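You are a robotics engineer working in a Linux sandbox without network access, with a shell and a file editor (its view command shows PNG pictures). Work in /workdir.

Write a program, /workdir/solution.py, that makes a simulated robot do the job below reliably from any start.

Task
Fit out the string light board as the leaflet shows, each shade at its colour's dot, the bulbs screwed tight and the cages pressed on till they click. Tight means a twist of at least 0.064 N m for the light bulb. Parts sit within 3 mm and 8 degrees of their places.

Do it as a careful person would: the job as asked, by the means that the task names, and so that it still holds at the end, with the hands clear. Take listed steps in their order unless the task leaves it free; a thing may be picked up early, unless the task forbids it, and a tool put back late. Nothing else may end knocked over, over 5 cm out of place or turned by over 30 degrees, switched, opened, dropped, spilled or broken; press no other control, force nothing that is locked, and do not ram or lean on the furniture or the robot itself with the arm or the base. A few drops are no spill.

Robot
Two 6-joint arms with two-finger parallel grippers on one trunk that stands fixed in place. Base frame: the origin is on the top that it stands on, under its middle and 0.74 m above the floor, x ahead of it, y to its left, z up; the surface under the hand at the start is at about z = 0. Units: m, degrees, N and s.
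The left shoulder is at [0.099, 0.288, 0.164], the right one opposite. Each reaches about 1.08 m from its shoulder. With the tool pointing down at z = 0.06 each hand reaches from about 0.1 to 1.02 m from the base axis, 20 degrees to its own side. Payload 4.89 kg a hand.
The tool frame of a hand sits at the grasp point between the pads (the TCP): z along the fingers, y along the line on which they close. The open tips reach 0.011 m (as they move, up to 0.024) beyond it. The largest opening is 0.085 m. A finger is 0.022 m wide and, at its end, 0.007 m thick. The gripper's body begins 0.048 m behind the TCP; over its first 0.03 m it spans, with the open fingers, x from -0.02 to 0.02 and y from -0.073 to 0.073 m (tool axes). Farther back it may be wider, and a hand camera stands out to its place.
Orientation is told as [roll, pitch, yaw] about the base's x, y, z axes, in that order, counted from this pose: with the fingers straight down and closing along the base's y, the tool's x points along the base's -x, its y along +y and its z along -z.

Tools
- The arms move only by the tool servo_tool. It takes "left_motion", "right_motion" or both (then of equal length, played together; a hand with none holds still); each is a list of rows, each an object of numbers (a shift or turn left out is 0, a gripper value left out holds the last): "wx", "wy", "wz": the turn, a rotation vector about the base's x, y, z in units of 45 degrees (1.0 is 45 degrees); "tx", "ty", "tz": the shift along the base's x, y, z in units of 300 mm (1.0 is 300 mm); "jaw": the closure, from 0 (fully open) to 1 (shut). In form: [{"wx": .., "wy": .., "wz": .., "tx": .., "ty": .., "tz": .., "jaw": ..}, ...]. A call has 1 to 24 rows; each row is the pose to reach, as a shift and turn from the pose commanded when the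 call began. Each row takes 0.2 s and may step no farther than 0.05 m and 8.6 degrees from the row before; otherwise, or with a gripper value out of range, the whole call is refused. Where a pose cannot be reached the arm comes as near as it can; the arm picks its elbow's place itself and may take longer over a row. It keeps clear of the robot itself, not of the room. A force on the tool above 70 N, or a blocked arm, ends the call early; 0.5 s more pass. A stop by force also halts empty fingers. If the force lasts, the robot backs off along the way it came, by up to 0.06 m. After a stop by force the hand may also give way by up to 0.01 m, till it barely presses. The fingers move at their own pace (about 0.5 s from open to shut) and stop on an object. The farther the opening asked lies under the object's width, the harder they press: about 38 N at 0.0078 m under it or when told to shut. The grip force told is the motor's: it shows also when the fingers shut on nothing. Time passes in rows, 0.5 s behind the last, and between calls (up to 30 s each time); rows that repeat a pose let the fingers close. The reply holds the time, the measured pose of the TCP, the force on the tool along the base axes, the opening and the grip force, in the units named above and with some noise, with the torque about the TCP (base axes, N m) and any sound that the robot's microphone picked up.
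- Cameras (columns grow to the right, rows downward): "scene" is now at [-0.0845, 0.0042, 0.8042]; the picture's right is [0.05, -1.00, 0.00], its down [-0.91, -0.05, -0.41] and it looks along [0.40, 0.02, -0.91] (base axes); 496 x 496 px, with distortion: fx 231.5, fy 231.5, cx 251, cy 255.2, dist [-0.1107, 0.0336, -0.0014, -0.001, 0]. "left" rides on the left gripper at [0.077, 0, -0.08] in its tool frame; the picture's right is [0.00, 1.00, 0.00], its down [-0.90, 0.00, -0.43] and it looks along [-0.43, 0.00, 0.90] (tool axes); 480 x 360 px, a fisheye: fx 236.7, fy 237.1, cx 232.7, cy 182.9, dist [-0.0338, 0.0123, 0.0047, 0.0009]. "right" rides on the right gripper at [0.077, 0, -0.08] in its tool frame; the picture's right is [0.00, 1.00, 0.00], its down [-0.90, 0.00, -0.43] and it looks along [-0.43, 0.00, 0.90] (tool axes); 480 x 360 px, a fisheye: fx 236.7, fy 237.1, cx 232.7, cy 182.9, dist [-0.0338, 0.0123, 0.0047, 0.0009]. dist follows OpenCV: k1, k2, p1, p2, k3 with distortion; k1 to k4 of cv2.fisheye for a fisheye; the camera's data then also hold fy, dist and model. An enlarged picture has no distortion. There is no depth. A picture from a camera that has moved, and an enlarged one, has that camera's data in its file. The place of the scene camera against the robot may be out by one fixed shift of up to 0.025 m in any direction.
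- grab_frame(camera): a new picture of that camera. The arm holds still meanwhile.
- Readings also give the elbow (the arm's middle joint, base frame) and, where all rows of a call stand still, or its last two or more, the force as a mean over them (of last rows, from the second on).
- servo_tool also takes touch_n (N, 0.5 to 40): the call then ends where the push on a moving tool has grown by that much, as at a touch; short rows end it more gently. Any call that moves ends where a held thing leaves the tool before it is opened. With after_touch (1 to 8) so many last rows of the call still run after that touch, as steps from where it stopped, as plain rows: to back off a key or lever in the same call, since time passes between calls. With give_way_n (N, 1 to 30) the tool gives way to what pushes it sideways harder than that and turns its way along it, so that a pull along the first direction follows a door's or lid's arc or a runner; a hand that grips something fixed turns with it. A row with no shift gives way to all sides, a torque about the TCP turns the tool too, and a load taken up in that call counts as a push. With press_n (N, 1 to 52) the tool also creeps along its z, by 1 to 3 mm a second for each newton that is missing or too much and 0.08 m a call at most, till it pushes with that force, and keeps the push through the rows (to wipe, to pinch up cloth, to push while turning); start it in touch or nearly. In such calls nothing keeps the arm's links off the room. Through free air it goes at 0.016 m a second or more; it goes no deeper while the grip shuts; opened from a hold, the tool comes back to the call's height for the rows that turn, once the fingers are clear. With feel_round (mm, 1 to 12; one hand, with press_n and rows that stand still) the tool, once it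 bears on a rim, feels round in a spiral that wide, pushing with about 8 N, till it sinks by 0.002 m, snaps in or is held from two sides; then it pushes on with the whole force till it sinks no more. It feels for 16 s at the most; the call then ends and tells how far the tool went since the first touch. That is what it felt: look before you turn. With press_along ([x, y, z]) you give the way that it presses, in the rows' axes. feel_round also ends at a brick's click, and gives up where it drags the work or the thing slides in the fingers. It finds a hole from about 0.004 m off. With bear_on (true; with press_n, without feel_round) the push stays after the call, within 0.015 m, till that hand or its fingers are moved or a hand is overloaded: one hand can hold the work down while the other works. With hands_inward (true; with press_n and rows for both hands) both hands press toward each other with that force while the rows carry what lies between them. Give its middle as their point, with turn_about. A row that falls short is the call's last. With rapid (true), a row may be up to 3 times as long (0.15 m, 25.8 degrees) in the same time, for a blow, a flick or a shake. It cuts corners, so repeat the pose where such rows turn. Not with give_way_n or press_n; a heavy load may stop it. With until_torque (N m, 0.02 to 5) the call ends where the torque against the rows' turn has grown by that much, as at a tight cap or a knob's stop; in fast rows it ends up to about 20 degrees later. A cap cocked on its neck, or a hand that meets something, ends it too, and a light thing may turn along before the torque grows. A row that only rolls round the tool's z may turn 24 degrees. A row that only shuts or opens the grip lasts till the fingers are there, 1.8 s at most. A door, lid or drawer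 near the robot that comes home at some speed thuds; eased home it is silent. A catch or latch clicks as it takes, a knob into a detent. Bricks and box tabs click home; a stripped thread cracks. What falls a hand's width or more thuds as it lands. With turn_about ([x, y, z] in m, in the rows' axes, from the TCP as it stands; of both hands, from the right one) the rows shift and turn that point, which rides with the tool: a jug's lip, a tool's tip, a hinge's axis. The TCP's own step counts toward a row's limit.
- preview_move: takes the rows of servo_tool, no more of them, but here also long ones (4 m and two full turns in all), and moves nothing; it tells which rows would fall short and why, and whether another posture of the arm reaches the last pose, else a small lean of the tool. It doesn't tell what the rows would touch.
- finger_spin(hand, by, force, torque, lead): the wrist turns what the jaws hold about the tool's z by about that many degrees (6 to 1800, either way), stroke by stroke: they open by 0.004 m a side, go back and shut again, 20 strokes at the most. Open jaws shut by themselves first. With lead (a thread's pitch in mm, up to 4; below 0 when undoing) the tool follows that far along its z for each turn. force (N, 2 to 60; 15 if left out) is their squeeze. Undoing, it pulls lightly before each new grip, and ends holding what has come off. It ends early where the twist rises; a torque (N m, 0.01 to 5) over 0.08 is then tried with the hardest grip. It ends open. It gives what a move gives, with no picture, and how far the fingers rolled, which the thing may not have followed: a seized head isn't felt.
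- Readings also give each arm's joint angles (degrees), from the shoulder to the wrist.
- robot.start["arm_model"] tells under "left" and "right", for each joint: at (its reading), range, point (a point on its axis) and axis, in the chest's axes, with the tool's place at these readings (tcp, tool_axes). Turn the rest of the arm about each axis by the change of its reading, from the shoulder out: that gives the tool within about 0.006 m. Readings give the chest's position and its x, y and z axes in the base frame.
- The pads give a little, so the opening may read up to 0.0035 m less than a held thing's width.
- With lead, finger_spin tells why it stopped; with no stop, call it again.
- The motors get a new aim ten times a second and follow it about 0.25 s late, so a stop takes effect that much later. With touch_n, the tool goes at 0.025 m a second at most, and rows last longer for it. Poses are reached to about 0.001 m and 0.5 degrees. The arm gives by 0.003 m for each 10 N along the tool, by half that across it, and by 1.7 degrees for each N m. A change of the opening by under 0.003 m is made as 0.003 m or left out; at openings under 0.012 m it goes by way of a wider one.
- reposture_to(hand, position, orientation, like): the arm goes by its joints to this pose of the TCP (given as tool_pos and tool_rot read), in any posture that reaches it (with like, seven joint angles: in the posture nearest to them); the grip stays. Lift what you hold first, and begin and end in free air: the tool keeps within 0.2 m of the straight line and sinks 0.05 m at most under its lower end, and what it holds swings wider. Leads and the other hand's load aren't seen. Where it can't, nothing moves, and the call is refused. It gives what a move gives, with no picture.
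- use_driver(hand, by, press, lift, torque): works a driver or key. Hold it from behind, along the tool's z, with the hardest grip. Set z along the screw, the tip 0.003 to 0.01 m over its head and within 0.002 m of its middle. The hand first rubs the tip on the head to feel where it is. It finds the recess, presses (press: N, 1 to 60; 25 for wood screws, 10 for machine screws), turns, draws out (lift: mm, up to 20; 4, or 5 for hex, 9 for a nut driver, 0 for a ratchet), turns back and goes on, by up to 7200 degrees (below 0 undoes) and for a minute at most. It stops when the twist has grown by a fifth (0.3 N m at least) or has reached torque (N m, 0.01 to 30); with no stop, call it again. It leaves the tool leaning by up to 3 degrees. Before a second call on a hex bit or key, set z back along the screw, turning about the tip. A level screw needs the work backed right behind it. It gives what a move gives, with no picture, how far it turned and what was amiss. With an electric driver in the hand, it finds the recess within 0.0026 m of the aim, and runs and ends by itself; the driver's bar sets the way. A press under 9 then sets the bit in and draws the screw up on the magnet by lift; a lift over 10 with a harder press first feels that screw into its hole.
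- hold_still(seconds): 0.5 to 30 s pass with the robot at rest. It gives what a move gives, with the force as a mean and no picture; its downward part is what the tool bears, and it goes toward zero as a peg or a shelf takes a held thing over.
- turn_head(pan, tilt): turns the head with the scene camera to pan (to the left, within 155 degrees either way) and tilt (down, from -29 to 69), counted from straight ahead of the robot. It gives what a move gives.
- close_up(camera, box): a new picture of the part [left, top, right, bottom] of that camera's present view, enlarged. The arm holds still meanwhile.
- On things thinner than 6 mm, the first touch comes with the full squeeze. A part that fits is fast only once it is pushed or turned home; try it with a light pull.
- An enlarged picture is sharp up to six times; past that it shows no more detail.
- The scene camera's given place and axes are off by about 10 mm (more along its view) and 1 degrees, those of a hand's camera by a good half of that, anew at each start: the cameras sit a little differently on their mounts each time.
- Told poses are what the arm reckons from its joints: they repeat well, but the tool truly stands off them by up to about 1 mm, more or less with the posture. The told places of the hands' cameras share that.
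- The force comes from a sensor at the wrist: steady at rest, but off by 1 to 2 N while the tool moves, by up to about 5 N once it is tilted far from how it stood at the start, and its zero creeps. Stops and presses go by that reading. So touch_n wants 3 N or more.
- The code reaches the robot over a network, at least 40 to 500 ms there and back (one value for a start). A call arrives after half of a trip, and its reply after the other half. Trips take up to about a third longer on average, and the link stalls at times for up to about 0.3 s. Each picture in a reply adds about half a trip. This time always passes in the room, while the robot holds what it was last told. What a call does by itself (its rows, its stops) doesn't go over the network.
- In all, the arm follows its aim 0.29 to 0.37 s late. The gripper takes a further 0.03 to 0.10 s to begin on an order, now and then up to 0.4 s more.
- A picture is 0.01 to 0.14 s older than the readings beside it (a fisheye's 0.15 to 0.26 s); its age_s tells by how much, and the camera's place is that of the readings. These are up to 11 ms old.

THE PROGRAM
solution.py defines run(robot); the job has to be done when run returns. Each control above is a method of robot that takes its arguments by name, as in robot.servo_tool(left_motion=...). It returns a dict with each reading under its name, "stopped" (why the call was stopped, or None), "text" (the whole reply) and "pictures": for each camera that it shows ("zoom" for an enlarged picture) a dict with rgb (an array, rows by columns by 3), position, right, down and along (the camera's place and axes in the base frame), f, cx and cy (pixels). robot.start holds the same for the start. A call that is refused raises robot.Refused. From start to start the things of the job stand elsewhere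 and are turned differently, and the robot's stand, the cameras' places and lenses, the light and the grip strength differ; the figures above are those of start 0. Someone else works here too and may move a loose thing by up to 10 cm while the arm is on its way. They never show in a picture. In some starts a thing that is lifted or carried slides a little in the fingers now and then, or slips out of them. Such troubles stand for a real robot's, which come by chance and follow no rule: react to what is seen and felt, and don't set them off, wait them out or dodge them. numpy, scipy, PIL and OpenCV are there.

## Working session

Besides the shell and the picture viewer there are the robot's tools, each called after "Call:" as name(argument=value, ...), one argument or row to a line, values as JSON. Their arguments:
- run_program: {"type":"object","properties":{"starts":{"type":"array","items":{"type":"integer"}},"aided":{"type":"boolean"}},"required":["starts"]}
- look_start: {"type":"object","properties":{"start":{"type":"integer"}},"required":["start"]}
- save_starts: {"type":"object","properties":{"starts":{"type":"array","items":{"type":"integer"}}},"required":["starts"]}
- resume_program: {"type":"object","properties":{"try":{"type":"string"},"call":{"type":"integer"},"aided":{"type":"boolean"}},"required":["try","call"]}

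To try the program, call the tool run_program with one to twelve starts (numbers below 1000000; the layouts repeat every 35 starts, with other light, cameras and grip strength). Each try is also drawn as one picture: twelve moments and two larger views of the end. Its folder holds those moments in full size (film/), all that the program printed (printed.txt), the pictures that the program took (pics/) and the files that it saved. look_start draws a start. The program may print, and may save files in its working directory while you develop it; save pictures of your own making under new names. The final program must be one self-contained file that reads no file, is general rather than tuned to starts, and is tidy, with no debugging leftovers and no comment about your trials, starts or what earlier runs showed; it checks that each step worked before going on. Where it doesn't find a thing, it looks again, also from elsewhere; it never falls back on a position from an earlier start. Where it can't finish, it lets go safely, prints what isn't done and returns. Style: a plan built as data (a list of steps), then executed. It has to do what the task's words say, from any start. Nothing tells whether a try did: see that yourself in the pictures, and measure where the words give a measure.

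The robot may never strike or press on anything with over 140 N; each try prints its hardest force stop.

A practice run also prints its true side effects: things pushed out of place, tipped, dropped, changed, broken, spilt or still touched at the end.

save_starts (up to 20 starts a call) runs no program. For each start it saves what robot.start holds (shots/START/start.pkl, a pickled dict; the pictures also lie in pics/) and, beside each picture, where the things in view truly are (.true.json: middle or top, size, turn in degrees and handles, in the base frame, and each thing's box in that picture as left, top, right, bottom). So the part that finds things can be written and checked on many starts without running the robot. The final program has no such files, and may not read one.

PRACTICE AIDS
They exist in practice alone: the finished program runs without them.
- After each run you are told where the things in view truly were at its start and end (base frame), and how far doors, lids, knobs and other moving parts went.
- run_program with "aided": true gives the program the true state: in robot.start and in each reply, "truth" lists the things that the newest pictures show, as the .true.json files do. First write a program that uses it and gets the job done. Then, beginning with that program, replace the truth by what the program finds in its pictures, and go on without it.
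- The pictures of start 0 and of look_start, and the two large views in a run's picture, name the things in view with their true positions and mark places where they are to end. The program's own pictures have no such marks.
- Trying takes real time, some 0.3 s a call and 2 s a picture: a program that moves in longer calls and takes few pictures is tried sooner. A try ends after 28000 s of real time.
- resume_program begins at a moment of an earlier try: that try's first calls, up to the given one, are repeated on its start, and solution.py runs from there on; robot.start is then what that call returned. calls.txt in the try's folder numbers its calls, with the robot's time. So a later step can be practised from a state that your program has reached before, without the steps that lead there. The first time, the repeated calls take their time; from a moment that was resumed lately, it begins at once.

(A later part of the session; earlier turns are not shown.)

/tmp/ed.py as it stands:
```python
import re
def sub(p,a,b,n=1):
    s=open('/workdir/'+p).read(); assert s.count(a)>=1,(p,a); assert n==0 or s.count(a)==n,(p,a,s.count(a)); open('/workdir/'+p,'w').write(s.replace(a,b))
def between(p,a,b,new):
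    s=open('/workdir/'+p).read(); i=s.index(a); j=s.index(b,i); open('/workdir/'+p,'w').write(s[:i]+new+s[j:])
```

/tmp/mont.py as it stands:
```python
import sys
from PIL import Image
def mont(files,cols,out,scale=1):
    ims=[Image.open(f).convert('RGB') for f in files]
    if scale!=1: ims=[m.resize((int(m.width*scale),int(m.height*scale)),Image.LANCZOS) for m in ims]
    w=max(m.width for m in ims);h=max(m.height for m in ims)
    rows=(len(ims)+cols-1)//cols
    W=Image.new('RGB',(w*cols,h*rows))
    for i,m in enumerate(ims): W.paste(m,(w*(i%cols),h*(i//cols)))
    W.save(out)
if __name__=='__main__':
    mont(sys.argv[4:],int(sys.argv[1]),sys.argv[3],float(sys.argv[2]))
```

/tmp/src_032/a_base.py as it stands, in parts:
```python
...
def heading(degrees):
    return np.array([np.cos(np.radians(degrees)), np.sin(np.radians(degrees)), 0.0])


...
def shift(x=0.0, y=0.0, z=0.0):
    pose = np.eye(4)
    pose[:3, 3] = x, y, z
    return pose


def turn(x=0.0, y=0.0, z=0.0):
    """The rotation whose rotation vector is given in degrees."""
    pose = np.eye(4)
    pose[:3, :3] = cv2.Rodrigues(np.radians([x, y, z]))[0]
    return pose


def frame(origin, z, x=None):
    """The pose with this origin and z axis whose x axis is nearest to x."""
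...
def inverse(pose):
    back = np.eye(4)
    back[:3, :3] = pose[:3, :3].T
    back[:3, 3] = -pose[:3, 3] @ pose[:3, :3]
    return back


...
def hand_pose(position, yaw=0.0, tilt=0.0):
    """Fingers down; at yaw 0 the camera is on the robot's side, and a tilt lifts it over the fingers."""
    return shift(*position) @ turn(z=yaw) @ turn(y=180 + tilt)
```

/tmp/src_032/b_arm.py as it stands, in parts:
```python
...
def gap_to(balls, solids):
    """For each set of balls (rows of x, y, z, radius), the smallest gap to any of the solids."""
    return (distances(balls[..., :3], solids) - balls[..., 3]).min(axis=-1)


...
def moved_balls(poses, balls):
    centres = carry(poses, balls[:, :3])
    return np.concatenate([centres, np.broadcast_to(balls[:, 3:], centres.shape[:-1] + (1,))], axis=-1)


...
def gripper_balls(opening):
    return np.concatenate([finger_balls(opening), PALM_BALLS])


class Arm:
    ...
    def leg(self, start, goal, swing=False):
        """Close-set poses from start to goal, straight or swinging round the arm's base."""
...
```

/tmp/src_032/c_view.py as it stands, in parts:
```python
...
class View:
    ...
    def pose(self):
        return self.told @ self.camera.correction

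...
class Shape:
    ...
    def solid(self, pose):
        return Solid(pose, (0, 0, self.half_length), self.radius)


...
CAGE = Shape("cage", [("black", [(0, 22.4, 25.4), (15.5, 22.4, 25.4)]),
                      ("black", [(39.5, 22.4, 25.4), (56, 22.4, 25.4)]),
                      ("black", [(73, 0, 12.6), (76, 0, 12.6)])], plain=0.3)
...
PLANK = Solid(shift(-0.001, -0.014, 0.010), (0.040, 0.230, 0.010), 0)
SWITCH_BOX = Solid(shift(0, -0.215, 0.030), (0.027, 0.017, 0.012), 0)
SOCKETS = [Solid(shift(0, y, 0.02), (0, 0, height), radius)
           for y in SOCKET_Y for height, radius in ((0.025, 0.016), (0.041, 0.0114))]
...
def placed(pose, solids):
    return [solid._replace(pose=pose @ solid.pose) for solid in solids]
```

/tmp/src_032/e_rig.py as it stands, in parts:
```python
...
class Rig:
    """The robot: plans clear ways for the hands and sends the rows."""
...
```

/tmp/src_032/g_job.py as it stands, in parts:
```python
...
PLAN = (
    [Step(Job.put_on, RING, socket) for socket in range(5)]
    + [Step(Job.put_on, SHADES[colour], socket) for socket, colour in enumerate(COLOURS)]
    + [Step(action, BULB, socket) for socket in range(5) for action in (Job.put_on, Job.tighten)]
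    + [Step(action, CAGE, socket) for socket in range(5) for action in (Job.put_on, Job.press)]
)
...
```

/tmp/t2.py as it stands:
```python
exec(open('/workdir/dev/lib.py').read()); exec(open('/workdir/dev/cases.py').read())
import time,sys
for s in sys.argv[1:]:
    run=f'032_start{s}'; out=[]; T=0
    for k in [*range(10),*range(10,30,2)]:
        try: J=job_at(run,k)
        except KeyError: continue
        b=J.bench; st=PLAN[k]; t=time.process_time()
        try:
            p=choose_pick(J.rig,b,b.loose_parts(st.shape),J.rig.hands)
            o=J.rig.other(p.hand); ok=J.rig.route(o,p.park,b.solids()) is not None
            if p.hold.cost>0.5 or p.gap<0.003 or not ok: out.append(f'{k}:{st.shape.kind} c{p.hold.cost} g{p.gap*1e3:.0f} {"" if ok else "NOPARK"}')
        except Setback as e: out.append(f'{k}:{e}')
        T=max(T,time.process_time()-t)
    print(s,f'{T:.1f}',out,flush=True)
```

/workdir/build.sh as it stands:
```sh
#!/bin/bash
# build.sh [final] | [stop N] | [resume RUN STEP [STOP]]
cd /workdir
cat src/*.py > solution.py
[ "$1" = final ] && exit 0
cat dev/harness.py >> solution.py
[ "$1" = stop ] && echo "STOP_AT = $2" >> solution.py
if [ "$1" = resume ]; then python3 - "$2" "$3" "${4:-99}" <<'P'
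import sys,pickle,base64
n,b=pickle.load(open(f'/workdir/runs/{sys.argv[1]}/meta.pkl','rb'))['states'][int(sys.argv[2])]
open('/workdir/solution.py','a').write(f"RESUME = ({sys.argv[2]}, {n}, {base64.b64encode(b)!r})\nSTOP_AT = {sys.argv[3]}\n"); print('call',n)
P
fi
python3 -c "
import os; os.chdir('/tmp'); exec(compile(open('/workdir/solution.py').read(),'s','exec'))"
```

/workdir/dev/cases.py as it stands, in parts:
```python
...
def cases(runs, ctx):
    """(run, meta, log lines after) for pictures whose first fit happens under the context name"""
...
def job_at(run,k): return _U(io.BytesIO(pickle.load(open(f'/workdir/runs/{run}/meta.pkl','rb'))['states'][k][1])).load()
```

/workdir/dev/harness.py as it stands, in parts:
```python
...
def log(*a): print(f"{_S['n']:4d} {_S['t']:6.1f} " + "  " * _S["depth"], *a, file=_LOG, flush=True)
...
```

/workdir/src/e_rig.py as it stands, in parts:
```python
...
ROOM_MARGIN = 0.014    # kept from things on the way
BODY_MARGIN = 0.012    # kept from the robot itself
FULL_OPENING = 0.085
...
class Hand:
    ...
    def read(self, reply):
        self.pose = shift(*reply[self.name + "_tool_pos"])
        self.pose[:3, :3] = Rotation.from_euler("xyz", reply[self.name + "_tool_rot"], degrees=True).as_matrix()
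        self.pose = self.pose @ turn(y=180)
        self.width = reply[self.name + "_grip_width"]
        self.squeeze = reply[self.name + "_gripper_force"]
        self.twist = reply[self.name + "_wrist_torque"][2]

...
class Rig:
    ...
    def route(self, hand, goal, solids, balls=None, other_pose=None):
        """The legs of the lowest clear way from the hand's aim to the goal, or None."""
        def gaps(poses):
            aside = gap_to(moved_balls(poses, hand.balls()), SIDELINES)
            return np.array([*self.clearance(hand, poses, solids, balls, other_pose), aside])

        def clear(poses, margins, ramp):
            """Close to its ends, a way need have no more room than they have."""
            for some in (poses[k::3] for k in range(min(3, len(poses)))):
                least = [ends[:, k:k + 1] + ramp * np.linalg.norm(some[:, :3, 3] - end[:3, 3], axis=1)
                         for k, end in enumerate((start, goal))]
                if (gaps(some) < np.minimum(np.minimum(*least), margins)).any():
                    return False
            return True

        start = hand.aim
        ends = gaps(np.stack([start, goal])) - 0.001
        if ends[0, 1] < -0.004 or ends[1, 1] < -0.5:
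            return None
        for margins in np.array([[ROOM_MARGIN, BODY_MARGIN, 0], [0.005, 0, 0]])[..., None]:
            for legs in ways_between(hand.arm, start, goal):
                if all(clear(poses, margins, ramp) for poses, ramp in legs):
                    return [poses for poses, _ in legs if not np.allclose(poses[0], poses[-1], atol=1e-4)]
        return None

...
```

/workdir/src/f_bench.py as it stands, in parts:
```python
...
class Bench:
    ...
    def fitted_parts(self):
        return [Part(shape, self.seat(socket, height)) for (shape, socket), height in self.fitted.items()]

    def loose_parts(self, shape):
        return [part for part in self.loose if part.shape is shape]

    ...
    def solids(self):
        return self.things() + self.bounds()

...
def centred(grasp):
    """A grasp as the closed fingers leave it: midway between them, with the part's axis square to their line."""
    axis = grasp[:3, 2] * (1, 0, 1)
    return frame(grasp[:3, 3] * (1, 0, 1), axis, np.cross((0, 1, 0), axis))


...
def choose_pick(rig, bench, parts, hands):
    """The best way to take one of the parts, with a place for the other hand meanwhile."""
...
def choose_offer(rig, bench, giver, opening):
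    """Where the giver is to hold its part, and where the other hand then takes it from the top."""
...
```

```bash
cd /workdir && grep -h "cpu[0-9.]*" runs/032_start{77,83,86,88}/log.txt | awk -F'cpu' '$2>3' | cut -c1-120; cat > /tmp/t3.py <<'E'
exec(open('/workdir/dev/lib.py').read()); exec(open('/workdir/dev/cases.py').read())
import time,sys
R=Rig.route; log=[]
def route(self,hand,goal,*a,**k):
    t=time.process_time(); r=R(self,hand,goal,*a,**k); log.append((hand.name,r is not None,time.process_time()-t,goal[:3,3],hand.aim[:3,3],a[-1][:3,3])); return r
Rig.route=route
for s,ks in (('88',range(5,10)),):
  for k in ks:
    J=job_at(f'032_start{s}',k); b=J.bench; log.clear(); t=time.process_time()
    p=choose_pick(J.rig,b,b.loose_parts(PLAN[k].shape),J.rig.hands)
    print(k,time.process_time()-t,len(log),sum(l[1] for l in log),p.hand.name,p.part.pose[:3,3],p.hold.cost,p.merit)
    if len(log)>10:
        for l in log[:5]: print('   ',l)
E
python3 /tmp/t3.py
```

```text
 231  459.8      pick right part(135,270,8) tilt0 gap35.0 open76 cost0.0 cpu4.2
 252  517.5      pick right part(248,-291,8) tilt15 gap47.3 open76 cost0.2 cpu38.2
 231  468.7      pick left part(201,240,8) tilt15 gap23.3 open76 cost0.2 cpu43.8
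 263  552.4      pick left part(192,372,8) tilt30 gap26.8 open76 cost0.2 cpu13.5
 272  585.8      pick left part(193,373,9) tilt30 gap26.0 open76 cost0.2 cpu10.8
 175  350.2      pick left part(260,246,8) tilt15 gap43.6 open76 cost0.2 cpu19.5
 191  397.0      pick left part(312,358,8) tilt15 gap43.9 open76 cost0.2 cpu3.9
 221  454.6      pick left part(194,363,8) tilt30 gap17.5 open76 cost0.2 cpu5.6
 218  419.9      pick right part(246,-249,8) tilt15 gap44.3 open76 cost0.2 cpu31.5
5 0.11542737000000003 1 1 left [ 0.051  -0.199   0.0085] 0.0 1.1722083360787758
6 1.71151011 1 1 right [0.213  0.237  0.0085] 0.0 1.0119548675110113
7 0.1991351899999998 2 2 right [0.186  0.381  0.0085] 0.2 0.5044640308113351
8 51.111779325 38 4 right [ 0.246  -0.249   0.0085] 0.2 0.8771105868506467
    ('left', False, 1.4556180300000001, array([ 0.246, -0.249,  0.088]), array([-0.1602,  0.8392,  0.3796]), array([ 0.12, -0.85,  0.38]))
    ('left', False, 1.4528283499999999, array([ 0.246, -0.249,  0.088]), array([-0.1602,  0.8392,  0.3796]), array([-0.16, -0.84,  0.38]))
    ('left', False, 1.457097569, array([ 0.246, -0.249,  0.088]), array([-0.1602,  0.8392,  0.3796]), array([ 0.12, -0.85,  0.38]))
    ('left', False, 1.4353060599999994, array([ 0.246, -0.249,  0.088]), array([-0.1602,  0.8392,  0.3796]), array([-0.16, -0.84,  0.38]))
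    ('left', False, 1.5159450789999998, array([ 0.246, -0.249,  0.088]), array([-0.1602,  0.8392,  0.3796]), array([ 0.12, -0.85,  0.38]))
9 2.4124979210000035 4 4 left [0.317  0.49   0.0085] 0.2 0.756529613357283
```

```bash
cd /workdir && python3 - <<'E'
exec(open('/tmp/ed.py').read())
between('src/e_rig.py','''        for x in (0.34, 0.24):''','''

class Rig''','''        midway = (a[:3, 3] + b[:3, 3]) / 2
        for x, y, swing in ((0.34, midway[1], False), (0.24, midway[1], False), (0.44, 0.3 * arm.side, True)):
            via = hand_pose((x, y, midway[2]))
            yield [rise, (arm.leg(a, via, swing), 0.3), (arm.leg(via, b, swing), 0.3), sink]
''')
E
(python3 /tmp/t2.py 72 77 78 79 > /tmp/o1 2>&1 & python3 /tmp/t2.py 83 86 88 > /tmp/o2 2>&1; wait); cat /tmp/o1 /tmp/o2; python3 tools/mont.py 3 1 /tmp/m.png runs/032_start81/ov/0604_cage.jpg $(ls runs/032_start81/ov/* | awk -F/ '{split($NF,a,"_"); if (a[1]>=590 && a[1]<604) print}' | tail -1) runs/032_start81/ov/0611*; sed -n '/^ 59[0-9]/p;/^ 60[01]/p;/^ 61[0-9]/p' runs/032_start81/log.txt | cut -c1-150
```

```text
72 4.9 []
77 6.4 []
78 4.6 []
79 4.4 []
83 2.0 []
86 3.5 []
88 4.0 []
 590 1285.4      . R 3r (360.5,-186.3,103.3) (0,-0,-132) w50.0 g0.0 F(-0.4,-0.9,0.2) Tz-0.020   
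 591 1286.9      . R 2r (360.6,-186.5,133.7) (0,0,-132) w50.0 g0.0 F(-0.6,-0.1,0.1) Tz-0.020   
 591 1286.9    inspect 
 592 1292.8      . R 24r (361.5,-186.3,174.9) (0,-0,2) w50.0 g0.1 F(-0.4,-0.4,-0.3) Tz-0.050   
 593 1294.1      . R 1r (361.5,-186.3,174.9) (0,-0,2) w50.0 g0.1 F(-0.4,-0.3,-0.5) Tz-0.050   
 594 1294.1      fit board sup0.98 moved(-0.6,-0.5) -0.17deg
 594 1294.1    sits bulb 4
 594 1294.1      fit bulb sup1.00 at(359.5,-187.3,79.9) tilt0.0 moved(-0.3,-0.1,-0.1) err(1.5,-78.3,-0.1) tilt0 yaw-20.0
 594 1294.1    -> True
 594 1294.1  === step 20
 594 1294.1  put_on cage 0
 594 1294.1    fetch 
 594 1294.1      pick right part(422,-377,25) tilt0 gap42.4 open69 cost0.3 cpu0.4
 595 1297.7      . R 7r (396.9,-363.3,94.5) (-0,0,-30) w69.2 g0.1 F(-0.3,0.1,0.6) Tz-0.020   
 595 1297.7      sight_part 
 596 1297.7        fit cage sup0.74 at(424.6,-377.4,25.0) tilt90.1 moved(2.6,-0.4,-0.4) err(110.6,-625.4,-0.0) tilt90 yaw90.0
 596 1297.7        fit cage sup0.60 at(407.7,-366.3,24.9) tilt90.5 moved(-2.3,2.7,-0.5) err(93.7,-614.3,-0.1) tilt90 yaw90.0
 596 1297.7      pick right part(424,-377,25) tilt0 gap44.5 open69 cost0.3 cpu0.1
 597 1299.8      . R 1r (397.0,-363.2,94.5) (-0,0,-30) w69.2 g0.1 F(-0.3,-0.1,0.5) Tz-0.030   
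 597 1299.8      close_on 
 598 1301.2        . R 1r (401.7,-362.4,94.6) (0,-0,-33) w69.2 g0.0 F(-0.9,-0.1,0.3) Tz-0.010   
 599 1304.8        . R 2r (400.9,-362.4,29.7) (0,-0,-33) w68.8 g0.1 F(-0.5,-0.5,0.4) Tz-0.020 {'touch_n': 6}  
 600 1307.4        . R 3r (400.9,-362.4,29.8) (0,-0,-33) w50.3 g14.8 F(-0.7,-0.9,0.7) Tz-0.010   
 601 1309.3      . R 4r (400.6,-362.5,74.1) (-0,0,-33) w50.3 g15.8 F(-0.5,0.0,-0.4) Tz-0.030   
 601 1309.3    line_up 
 601 1309.3      hand_over 
 610 1333.3      . R 14r (348.5,124.8,184.3) (0,0,2) w63.6 g0.2 F(-1.0,-0.8,0.1) Tz-0.010   
 611 1333.3      fit board sup0.92 moved(2.4,9.2) 0.20deg
 611 1333.3    sits cage 0
 611 1333.3      fit cage sup0.04 at(351.0,133.9,97.6) tilt0.0 moved(0.1,-0.0,2.1) err(37.0,-114.1,72.6) tilt90 yaw90.0
 611 1333.3    -> False
 611 1333.3    perched cage 0
 611 1333.3      fit cage sup0.06 at(350.7,133.7,111.8) tilt3.5 moved(-0.1,-0.1,15.8) err(36.7,-114.3,86.8) tilt90 yaw90.0
 611 1333.3    -> False
 611 1333.3    fetch 
 611 1333.3      pick right part(470,137,25) tilt0 gap26.6 open69 cost0.3 cpu0.4
 612 1337.2      . R 6r (497.3,144.0,93.9) (-0,-0,15) w69.6 g0.1 F(-1.0,-0.2,0.2) Tz-0.020   
 612 1337.2      sight_part 
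 613 1337.2        fit cage sup0.68 at(470.8,136.0,24.0) tilt90.9 moved(0.8,-1.0,-1.4) err(156.8,-112.0,-1.0) tilt90 yaw90.0
 613 1337.2        fit cage sup0.56 at(489.5,143.4,25.4) tilt90.1 moved(5.5,2.4,0.0) err(175.5,-104.6,0.4) tilt90 yaw90.0
 613 1337.2      pick right part(471,136,25) tilt0 gap30.4 open69 cost0.3 cpu0.1
 614 1339.3      . R 1r (497.2,144.1,94.1) (-0,-0,15) w69.6 g0.0 F(-1.2,0.0,0.0) Tz-0.030   
 614 1339.3      close_on 
 615 1340.6        . R 1r (496.3,146.3,94.1) (-0,-0,21) w69.6 g0.0 F(-1.0,-0.4,-0.1) Tz-0.010   
 616 1344.3        . R 2r (496.4,146.3,29.7) (-0,-0,21) w69.6 g0.1 F(-0.7,-0.2,-0.1) Tz-0.010 {'touch_n': 6}  
 617 1346.8        . R 3r (496.4,146.2,29.9) (-0,-0,21) w50.3 g16.0 F(-0.8,-0.3,-0.2) Tz-0.010   
 618 1348.4      . R 3r (496.4,146.2,75.4) (-0,-0,21) w50.3 g16.2 F(-0.7,-0.4,-0.4) Tz-0.040   
 618 1348.4    line_up 
 618 1348.4      hand_over 
 619 1354.5        . R 22r (220.6,-11.9,96.8) (26,38,-26) w50.3 g15.6 F(-3.0,0.2,0.6) Tz-0.210   
```

View /tmp/m.png

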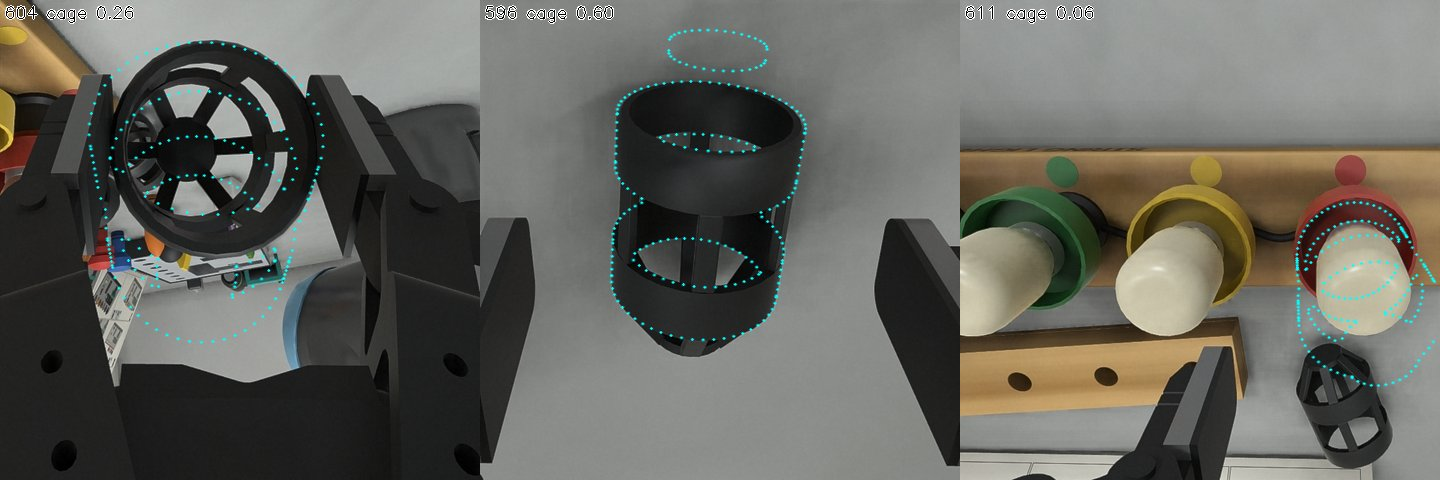

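```bash
cd /workdir && cat > /tmp/t.py <<'E'
exec(open('/workdir/dev/lib.py').read()); exec(open('/workdir/dev/cases.py').read())
J=job_at('032_start81',20); b=J.bench; rig=J.rig; h=rig.hands[1]
part=min(b.loose,key=lambda p:np.linalg.norm(p.pose[:2,3]-(0.42,-0.377)))
ax=heading(-33); part.pose=frame((0.4246,-0.3774,0.025),ax)
tool=hand_pose((0.4009,-0.3624,0.0298),-33)
h.load=CAGE; h.grasp=centred(inverse(tool)@part.pose); h.opening=0.045; h.aim=shift(z=0.045)@tool; b.loose.remove(part)
offer,take=choose_offer(rig,b,h,0.069); print(offer[:3,3])
legs=rig.route(h,offer,b.solids()); P=np.concatenate(legs); print([ (l[0,:3,3],l[-1,:3,3]) for l in legs])
board=placed(b.board,[PLANK,SWITCH_BOX]+SOCKETS)+[p.shape.solid(p.pose) for p in b.fitted_parts()]
for sw in (0,20,45,-45):
    g=turn(y=sw)@h.grasp
    gap=gap_to(moved_balls(P,moved_balls(g,CAGE.balls)),board); k=gap.argmin(); print(sw,(tool@g)[:3,3],gap.min(),P[k,:3,3])
print(gap_to(moved_balls(P,gripper_balls(0.05)),board).min())
E
python3 /tmp/t.py; grep -E "^ 60[1-4] " runs/032_start81/log.txt | head -3 | cut -c1-200; grep -hE "grasp \(" runs/032_start81/log.txt | awk '{print $1,$4,$5}' | tr '\n' ';' | cut -c1-2500
```

```text
[ 0.2227 -0.0259  0.1306]
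[(array([ 0.4009, -0.3624,  0.0748]), array([ 0.4009, -0.3624,  0.1   ])), (array([ 0.4009, -0.3624,  0.1   ]), array([ 0.24  , -0.1941,  0.1153])), (array([ 0.24  , -0.1941,  0.1153]), array([ 0.2227, -0.0259,  0.1306]))]
0 [ 0.4244 -0.3777  0.025 ] 0.0218546548835697 [ 0.2648 -0.22    0.113 ]
20 [ 0.4216 -0.3759  0.0157] 0.020484993193540933 [ 0.2689 -0.2243  0.1126]
45 [ 0.4147 -0.3714  0.0066] 0.009692316548344248 [ 0.3019 -0.2588  0.1094]
-45 [ 0.4204 -0.375   0.0462] 0.03211220714520773 [ 0.273  -0.2286  0.1122]
0.025921958475987203
 601 1309.3      . R 4r (400.6,-362.5,74.1) (-0,0,-33) w50.3 g15.8 F(-0.5,0.0,-0.4) Tz-0.030   
 601 1309.3    line_up 
 601 1309.3      hand_over 
73 (0.8,0.0,21.3) (0.000,-0.000,-1.000);96 (0.8,-0.0,21.6) (0.009,-0.000,-1.000);121 (-0.3,0.0,21.0) (0.000,-0.000,-1.000);135 (0.2,0.0,22.0) (0.000,0.000,-1.000);161 (0.7,-0.0,21.3) (-0.002,-0.000,-1.000);175 (-0.3,0.0,15.2) (0.002,-0.000,-1.000);191 (-0.4,0.0,15.0) (-0.002,-0.000,-1.000);211 (1.0,-0.0,13.7) (0.000,0.000,-1.000);266 (0.1,-0.0,14.0) (0.002,0.000,-1.000);284 (1.2,0.0,14.5) (0.000,0.000,-1.000);301 (1.3,-0.0,25.5) (-0.002,0.000,-1.000);361 (1.4,0.0,25.3) (-0.004,-0.000,-1.000);415 (0.3,-0.0,25.3) (-0.000,-0.000,-1.000);471 (1.7,0.0,25.5) (-0.004,-0.000,-1.000);529 (0.1,0.0,25.0) (-0.005,-0.000,-1.000);620 (27.7,-0.0,5.1) (1.000,-0.000,-0.006);632 (-2.2,0.0,23.9) (0.008,-0.000,-1.000);655 (29.5,0.0,5.2) (1.000,0.000,-0.007);666 (-2.5,-0.0,22.9) (0.003,0.000,-1.000);690 (-28.8,-0.0,5.3) (-1.000,-0.000,0.001);701 (0.5,0.0,25.3) (0.004,-0.000,-1.000);725 (-27.8,0.0,4.4) (-1.000,0.000,-0.002);736 (2.3,-0.0,24.3) (-0.003,-0.000,-1.000);759 (29.5,-0.0,4.9) (1.000,-0.000,-0.019);770 (-2.4,0.0,23.4) (0.005,-0.000,-1.000);
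```

```bash
cd /workdir && python3 - <<'E'
exec(open('/tmp/ed.py').read())
sub('src/e_rig.py','''BODY_MARGIN = 0.012 ''','''LOAD_MARGIN = 0.03     # the same with a part, which may swing in the fingers
BODY_MARGIN = 0.012 ''')
sub('src/e_rig.py','''        for margins in np.array([[ROOM_MARGIN, BODY_MARGIN, 0], [0.005, 0, 0]])[..., None]:
''','''        ample = [] if hand.load is None else [(LOAD_MARGIN, BODY_MARGIN, 0)]
        for margins in np.array([*ample, (ROOM_MARGIN, BODY_MARGIN, 0), (0.005, 0, 0)])[..., None]:
''')
E
./build.sh && echo "ONLY = (4,)" >> solution.py
```

```text
(no output)
```

Call:
run_program(
  starts=[76],
  aided=true,
)

```text
start 76: the program ran to its end; ended at 404 s after 203 calls; force stops 0; side effects: none; picture: runs/033_start76/film.png
truly, at the start (base frame, m): light board middle [0.37, 0.03, 0.031], turned -90.0 degrees; sealing ring middle [0.144, 0.12, 0.004], turned 145.0 degrees; red shade middle [0.241, -0.289, 0.009], turned 27.0 degrees; sealing ring middle [0.253, 0.069, 0.004], turned 103.0 degrees; yellow shade middle [0.148, 0.213, 0.009], turned 153.0 degrees; sealing ring middle [0.164, -0.001, 0.004], turned -88.0 degrees; green shade middle [0.228, 0.328, 0.009], turned -86.0 degrees; sealing ring middle [0.229, -0.032, 0.004], turned -43.0 degrees; blue shade middle [0.262, -0.146, 0.009], turned 140.0 degrees; sealing ring middle [0.141, -0.131, 0.004], turned 32.0 degrees; pink shade middle [0.223, 0.454, 0.009], turned 150.0 degrees; light bulb middle [0.454, 0.2, 0.019], turned -114.0 degrees; bulb cage middle [0.372, 0.33, 0.025], turned -93.0 degrees; light bulb middle [0.427, 0.077, 0.028], turned 100.0 degrees; bulb cage middle [0.358, 0.471, 0.025], turned -118.0 degrees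; light bulb middle [0.482, 0.019, 0.044], turned -91.0 degrees
truly, at the end (base frame, m): light board middle [0.372, 0.031, 0.031], turned -90.0 degrees; sealing ring middle [0.144, 0.12, 0.004], turned 145.0 degrees; red shade middle [0.241, -0.289, 0.009], turned 27.0 degrees; sealing ring middle [0.373, -0.112, 0.049], turned -88.0 degrees; yellow shade middle [0.148, 0.213, 0.009], turned 153.0 degrees; sealing ring middle [0.164, -0.001, 0.004], turned -88.0 degrees; green shade middle [0.228, 0.328, 0.009], turned -86.0 degrees; sealing ring middle [0.229, -0.032, 0.004], turned -43.0 degrees; blue shade middle [0.262, -0.146, 0.009], turned 140.0 degrees; sealing ring middle [0.141, -0.131, 0.004], turned 32.0 degrees; pink shade middle [0.374, -0.111, 0.062], turned 131.0 degrees; light bulb middle [0.454, 0.2, 0.019], turned -114.0 degrees; bulb cage middle [0.372, 0.33, 0.025], turned -93.0 degrees; light bulb middle [0.428, 0.078, 0.029], turned 99.0 degrees; bulb cage middle [0.358, 0.471, 0.025], turned -118.0 degrees; light bulb middle [0.373, -0.111, 0.08], turned -15.0 degrees
The board is fitted out.
calls 203 t 404 pics 47 cpu 40
```

```bash
cd /workdir && ./build.sh && tail -3 solution.py | cut -c1-80
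```

```text
    finally:
        _pk.dump(dict(meta=_S["meta"], states=_STATES), open("meta.pkl", "wb"))
        print(f"calls {_S['n']} t {_S['t']:.0f} pics {_S['pics']} cpu {_tm.proce
```

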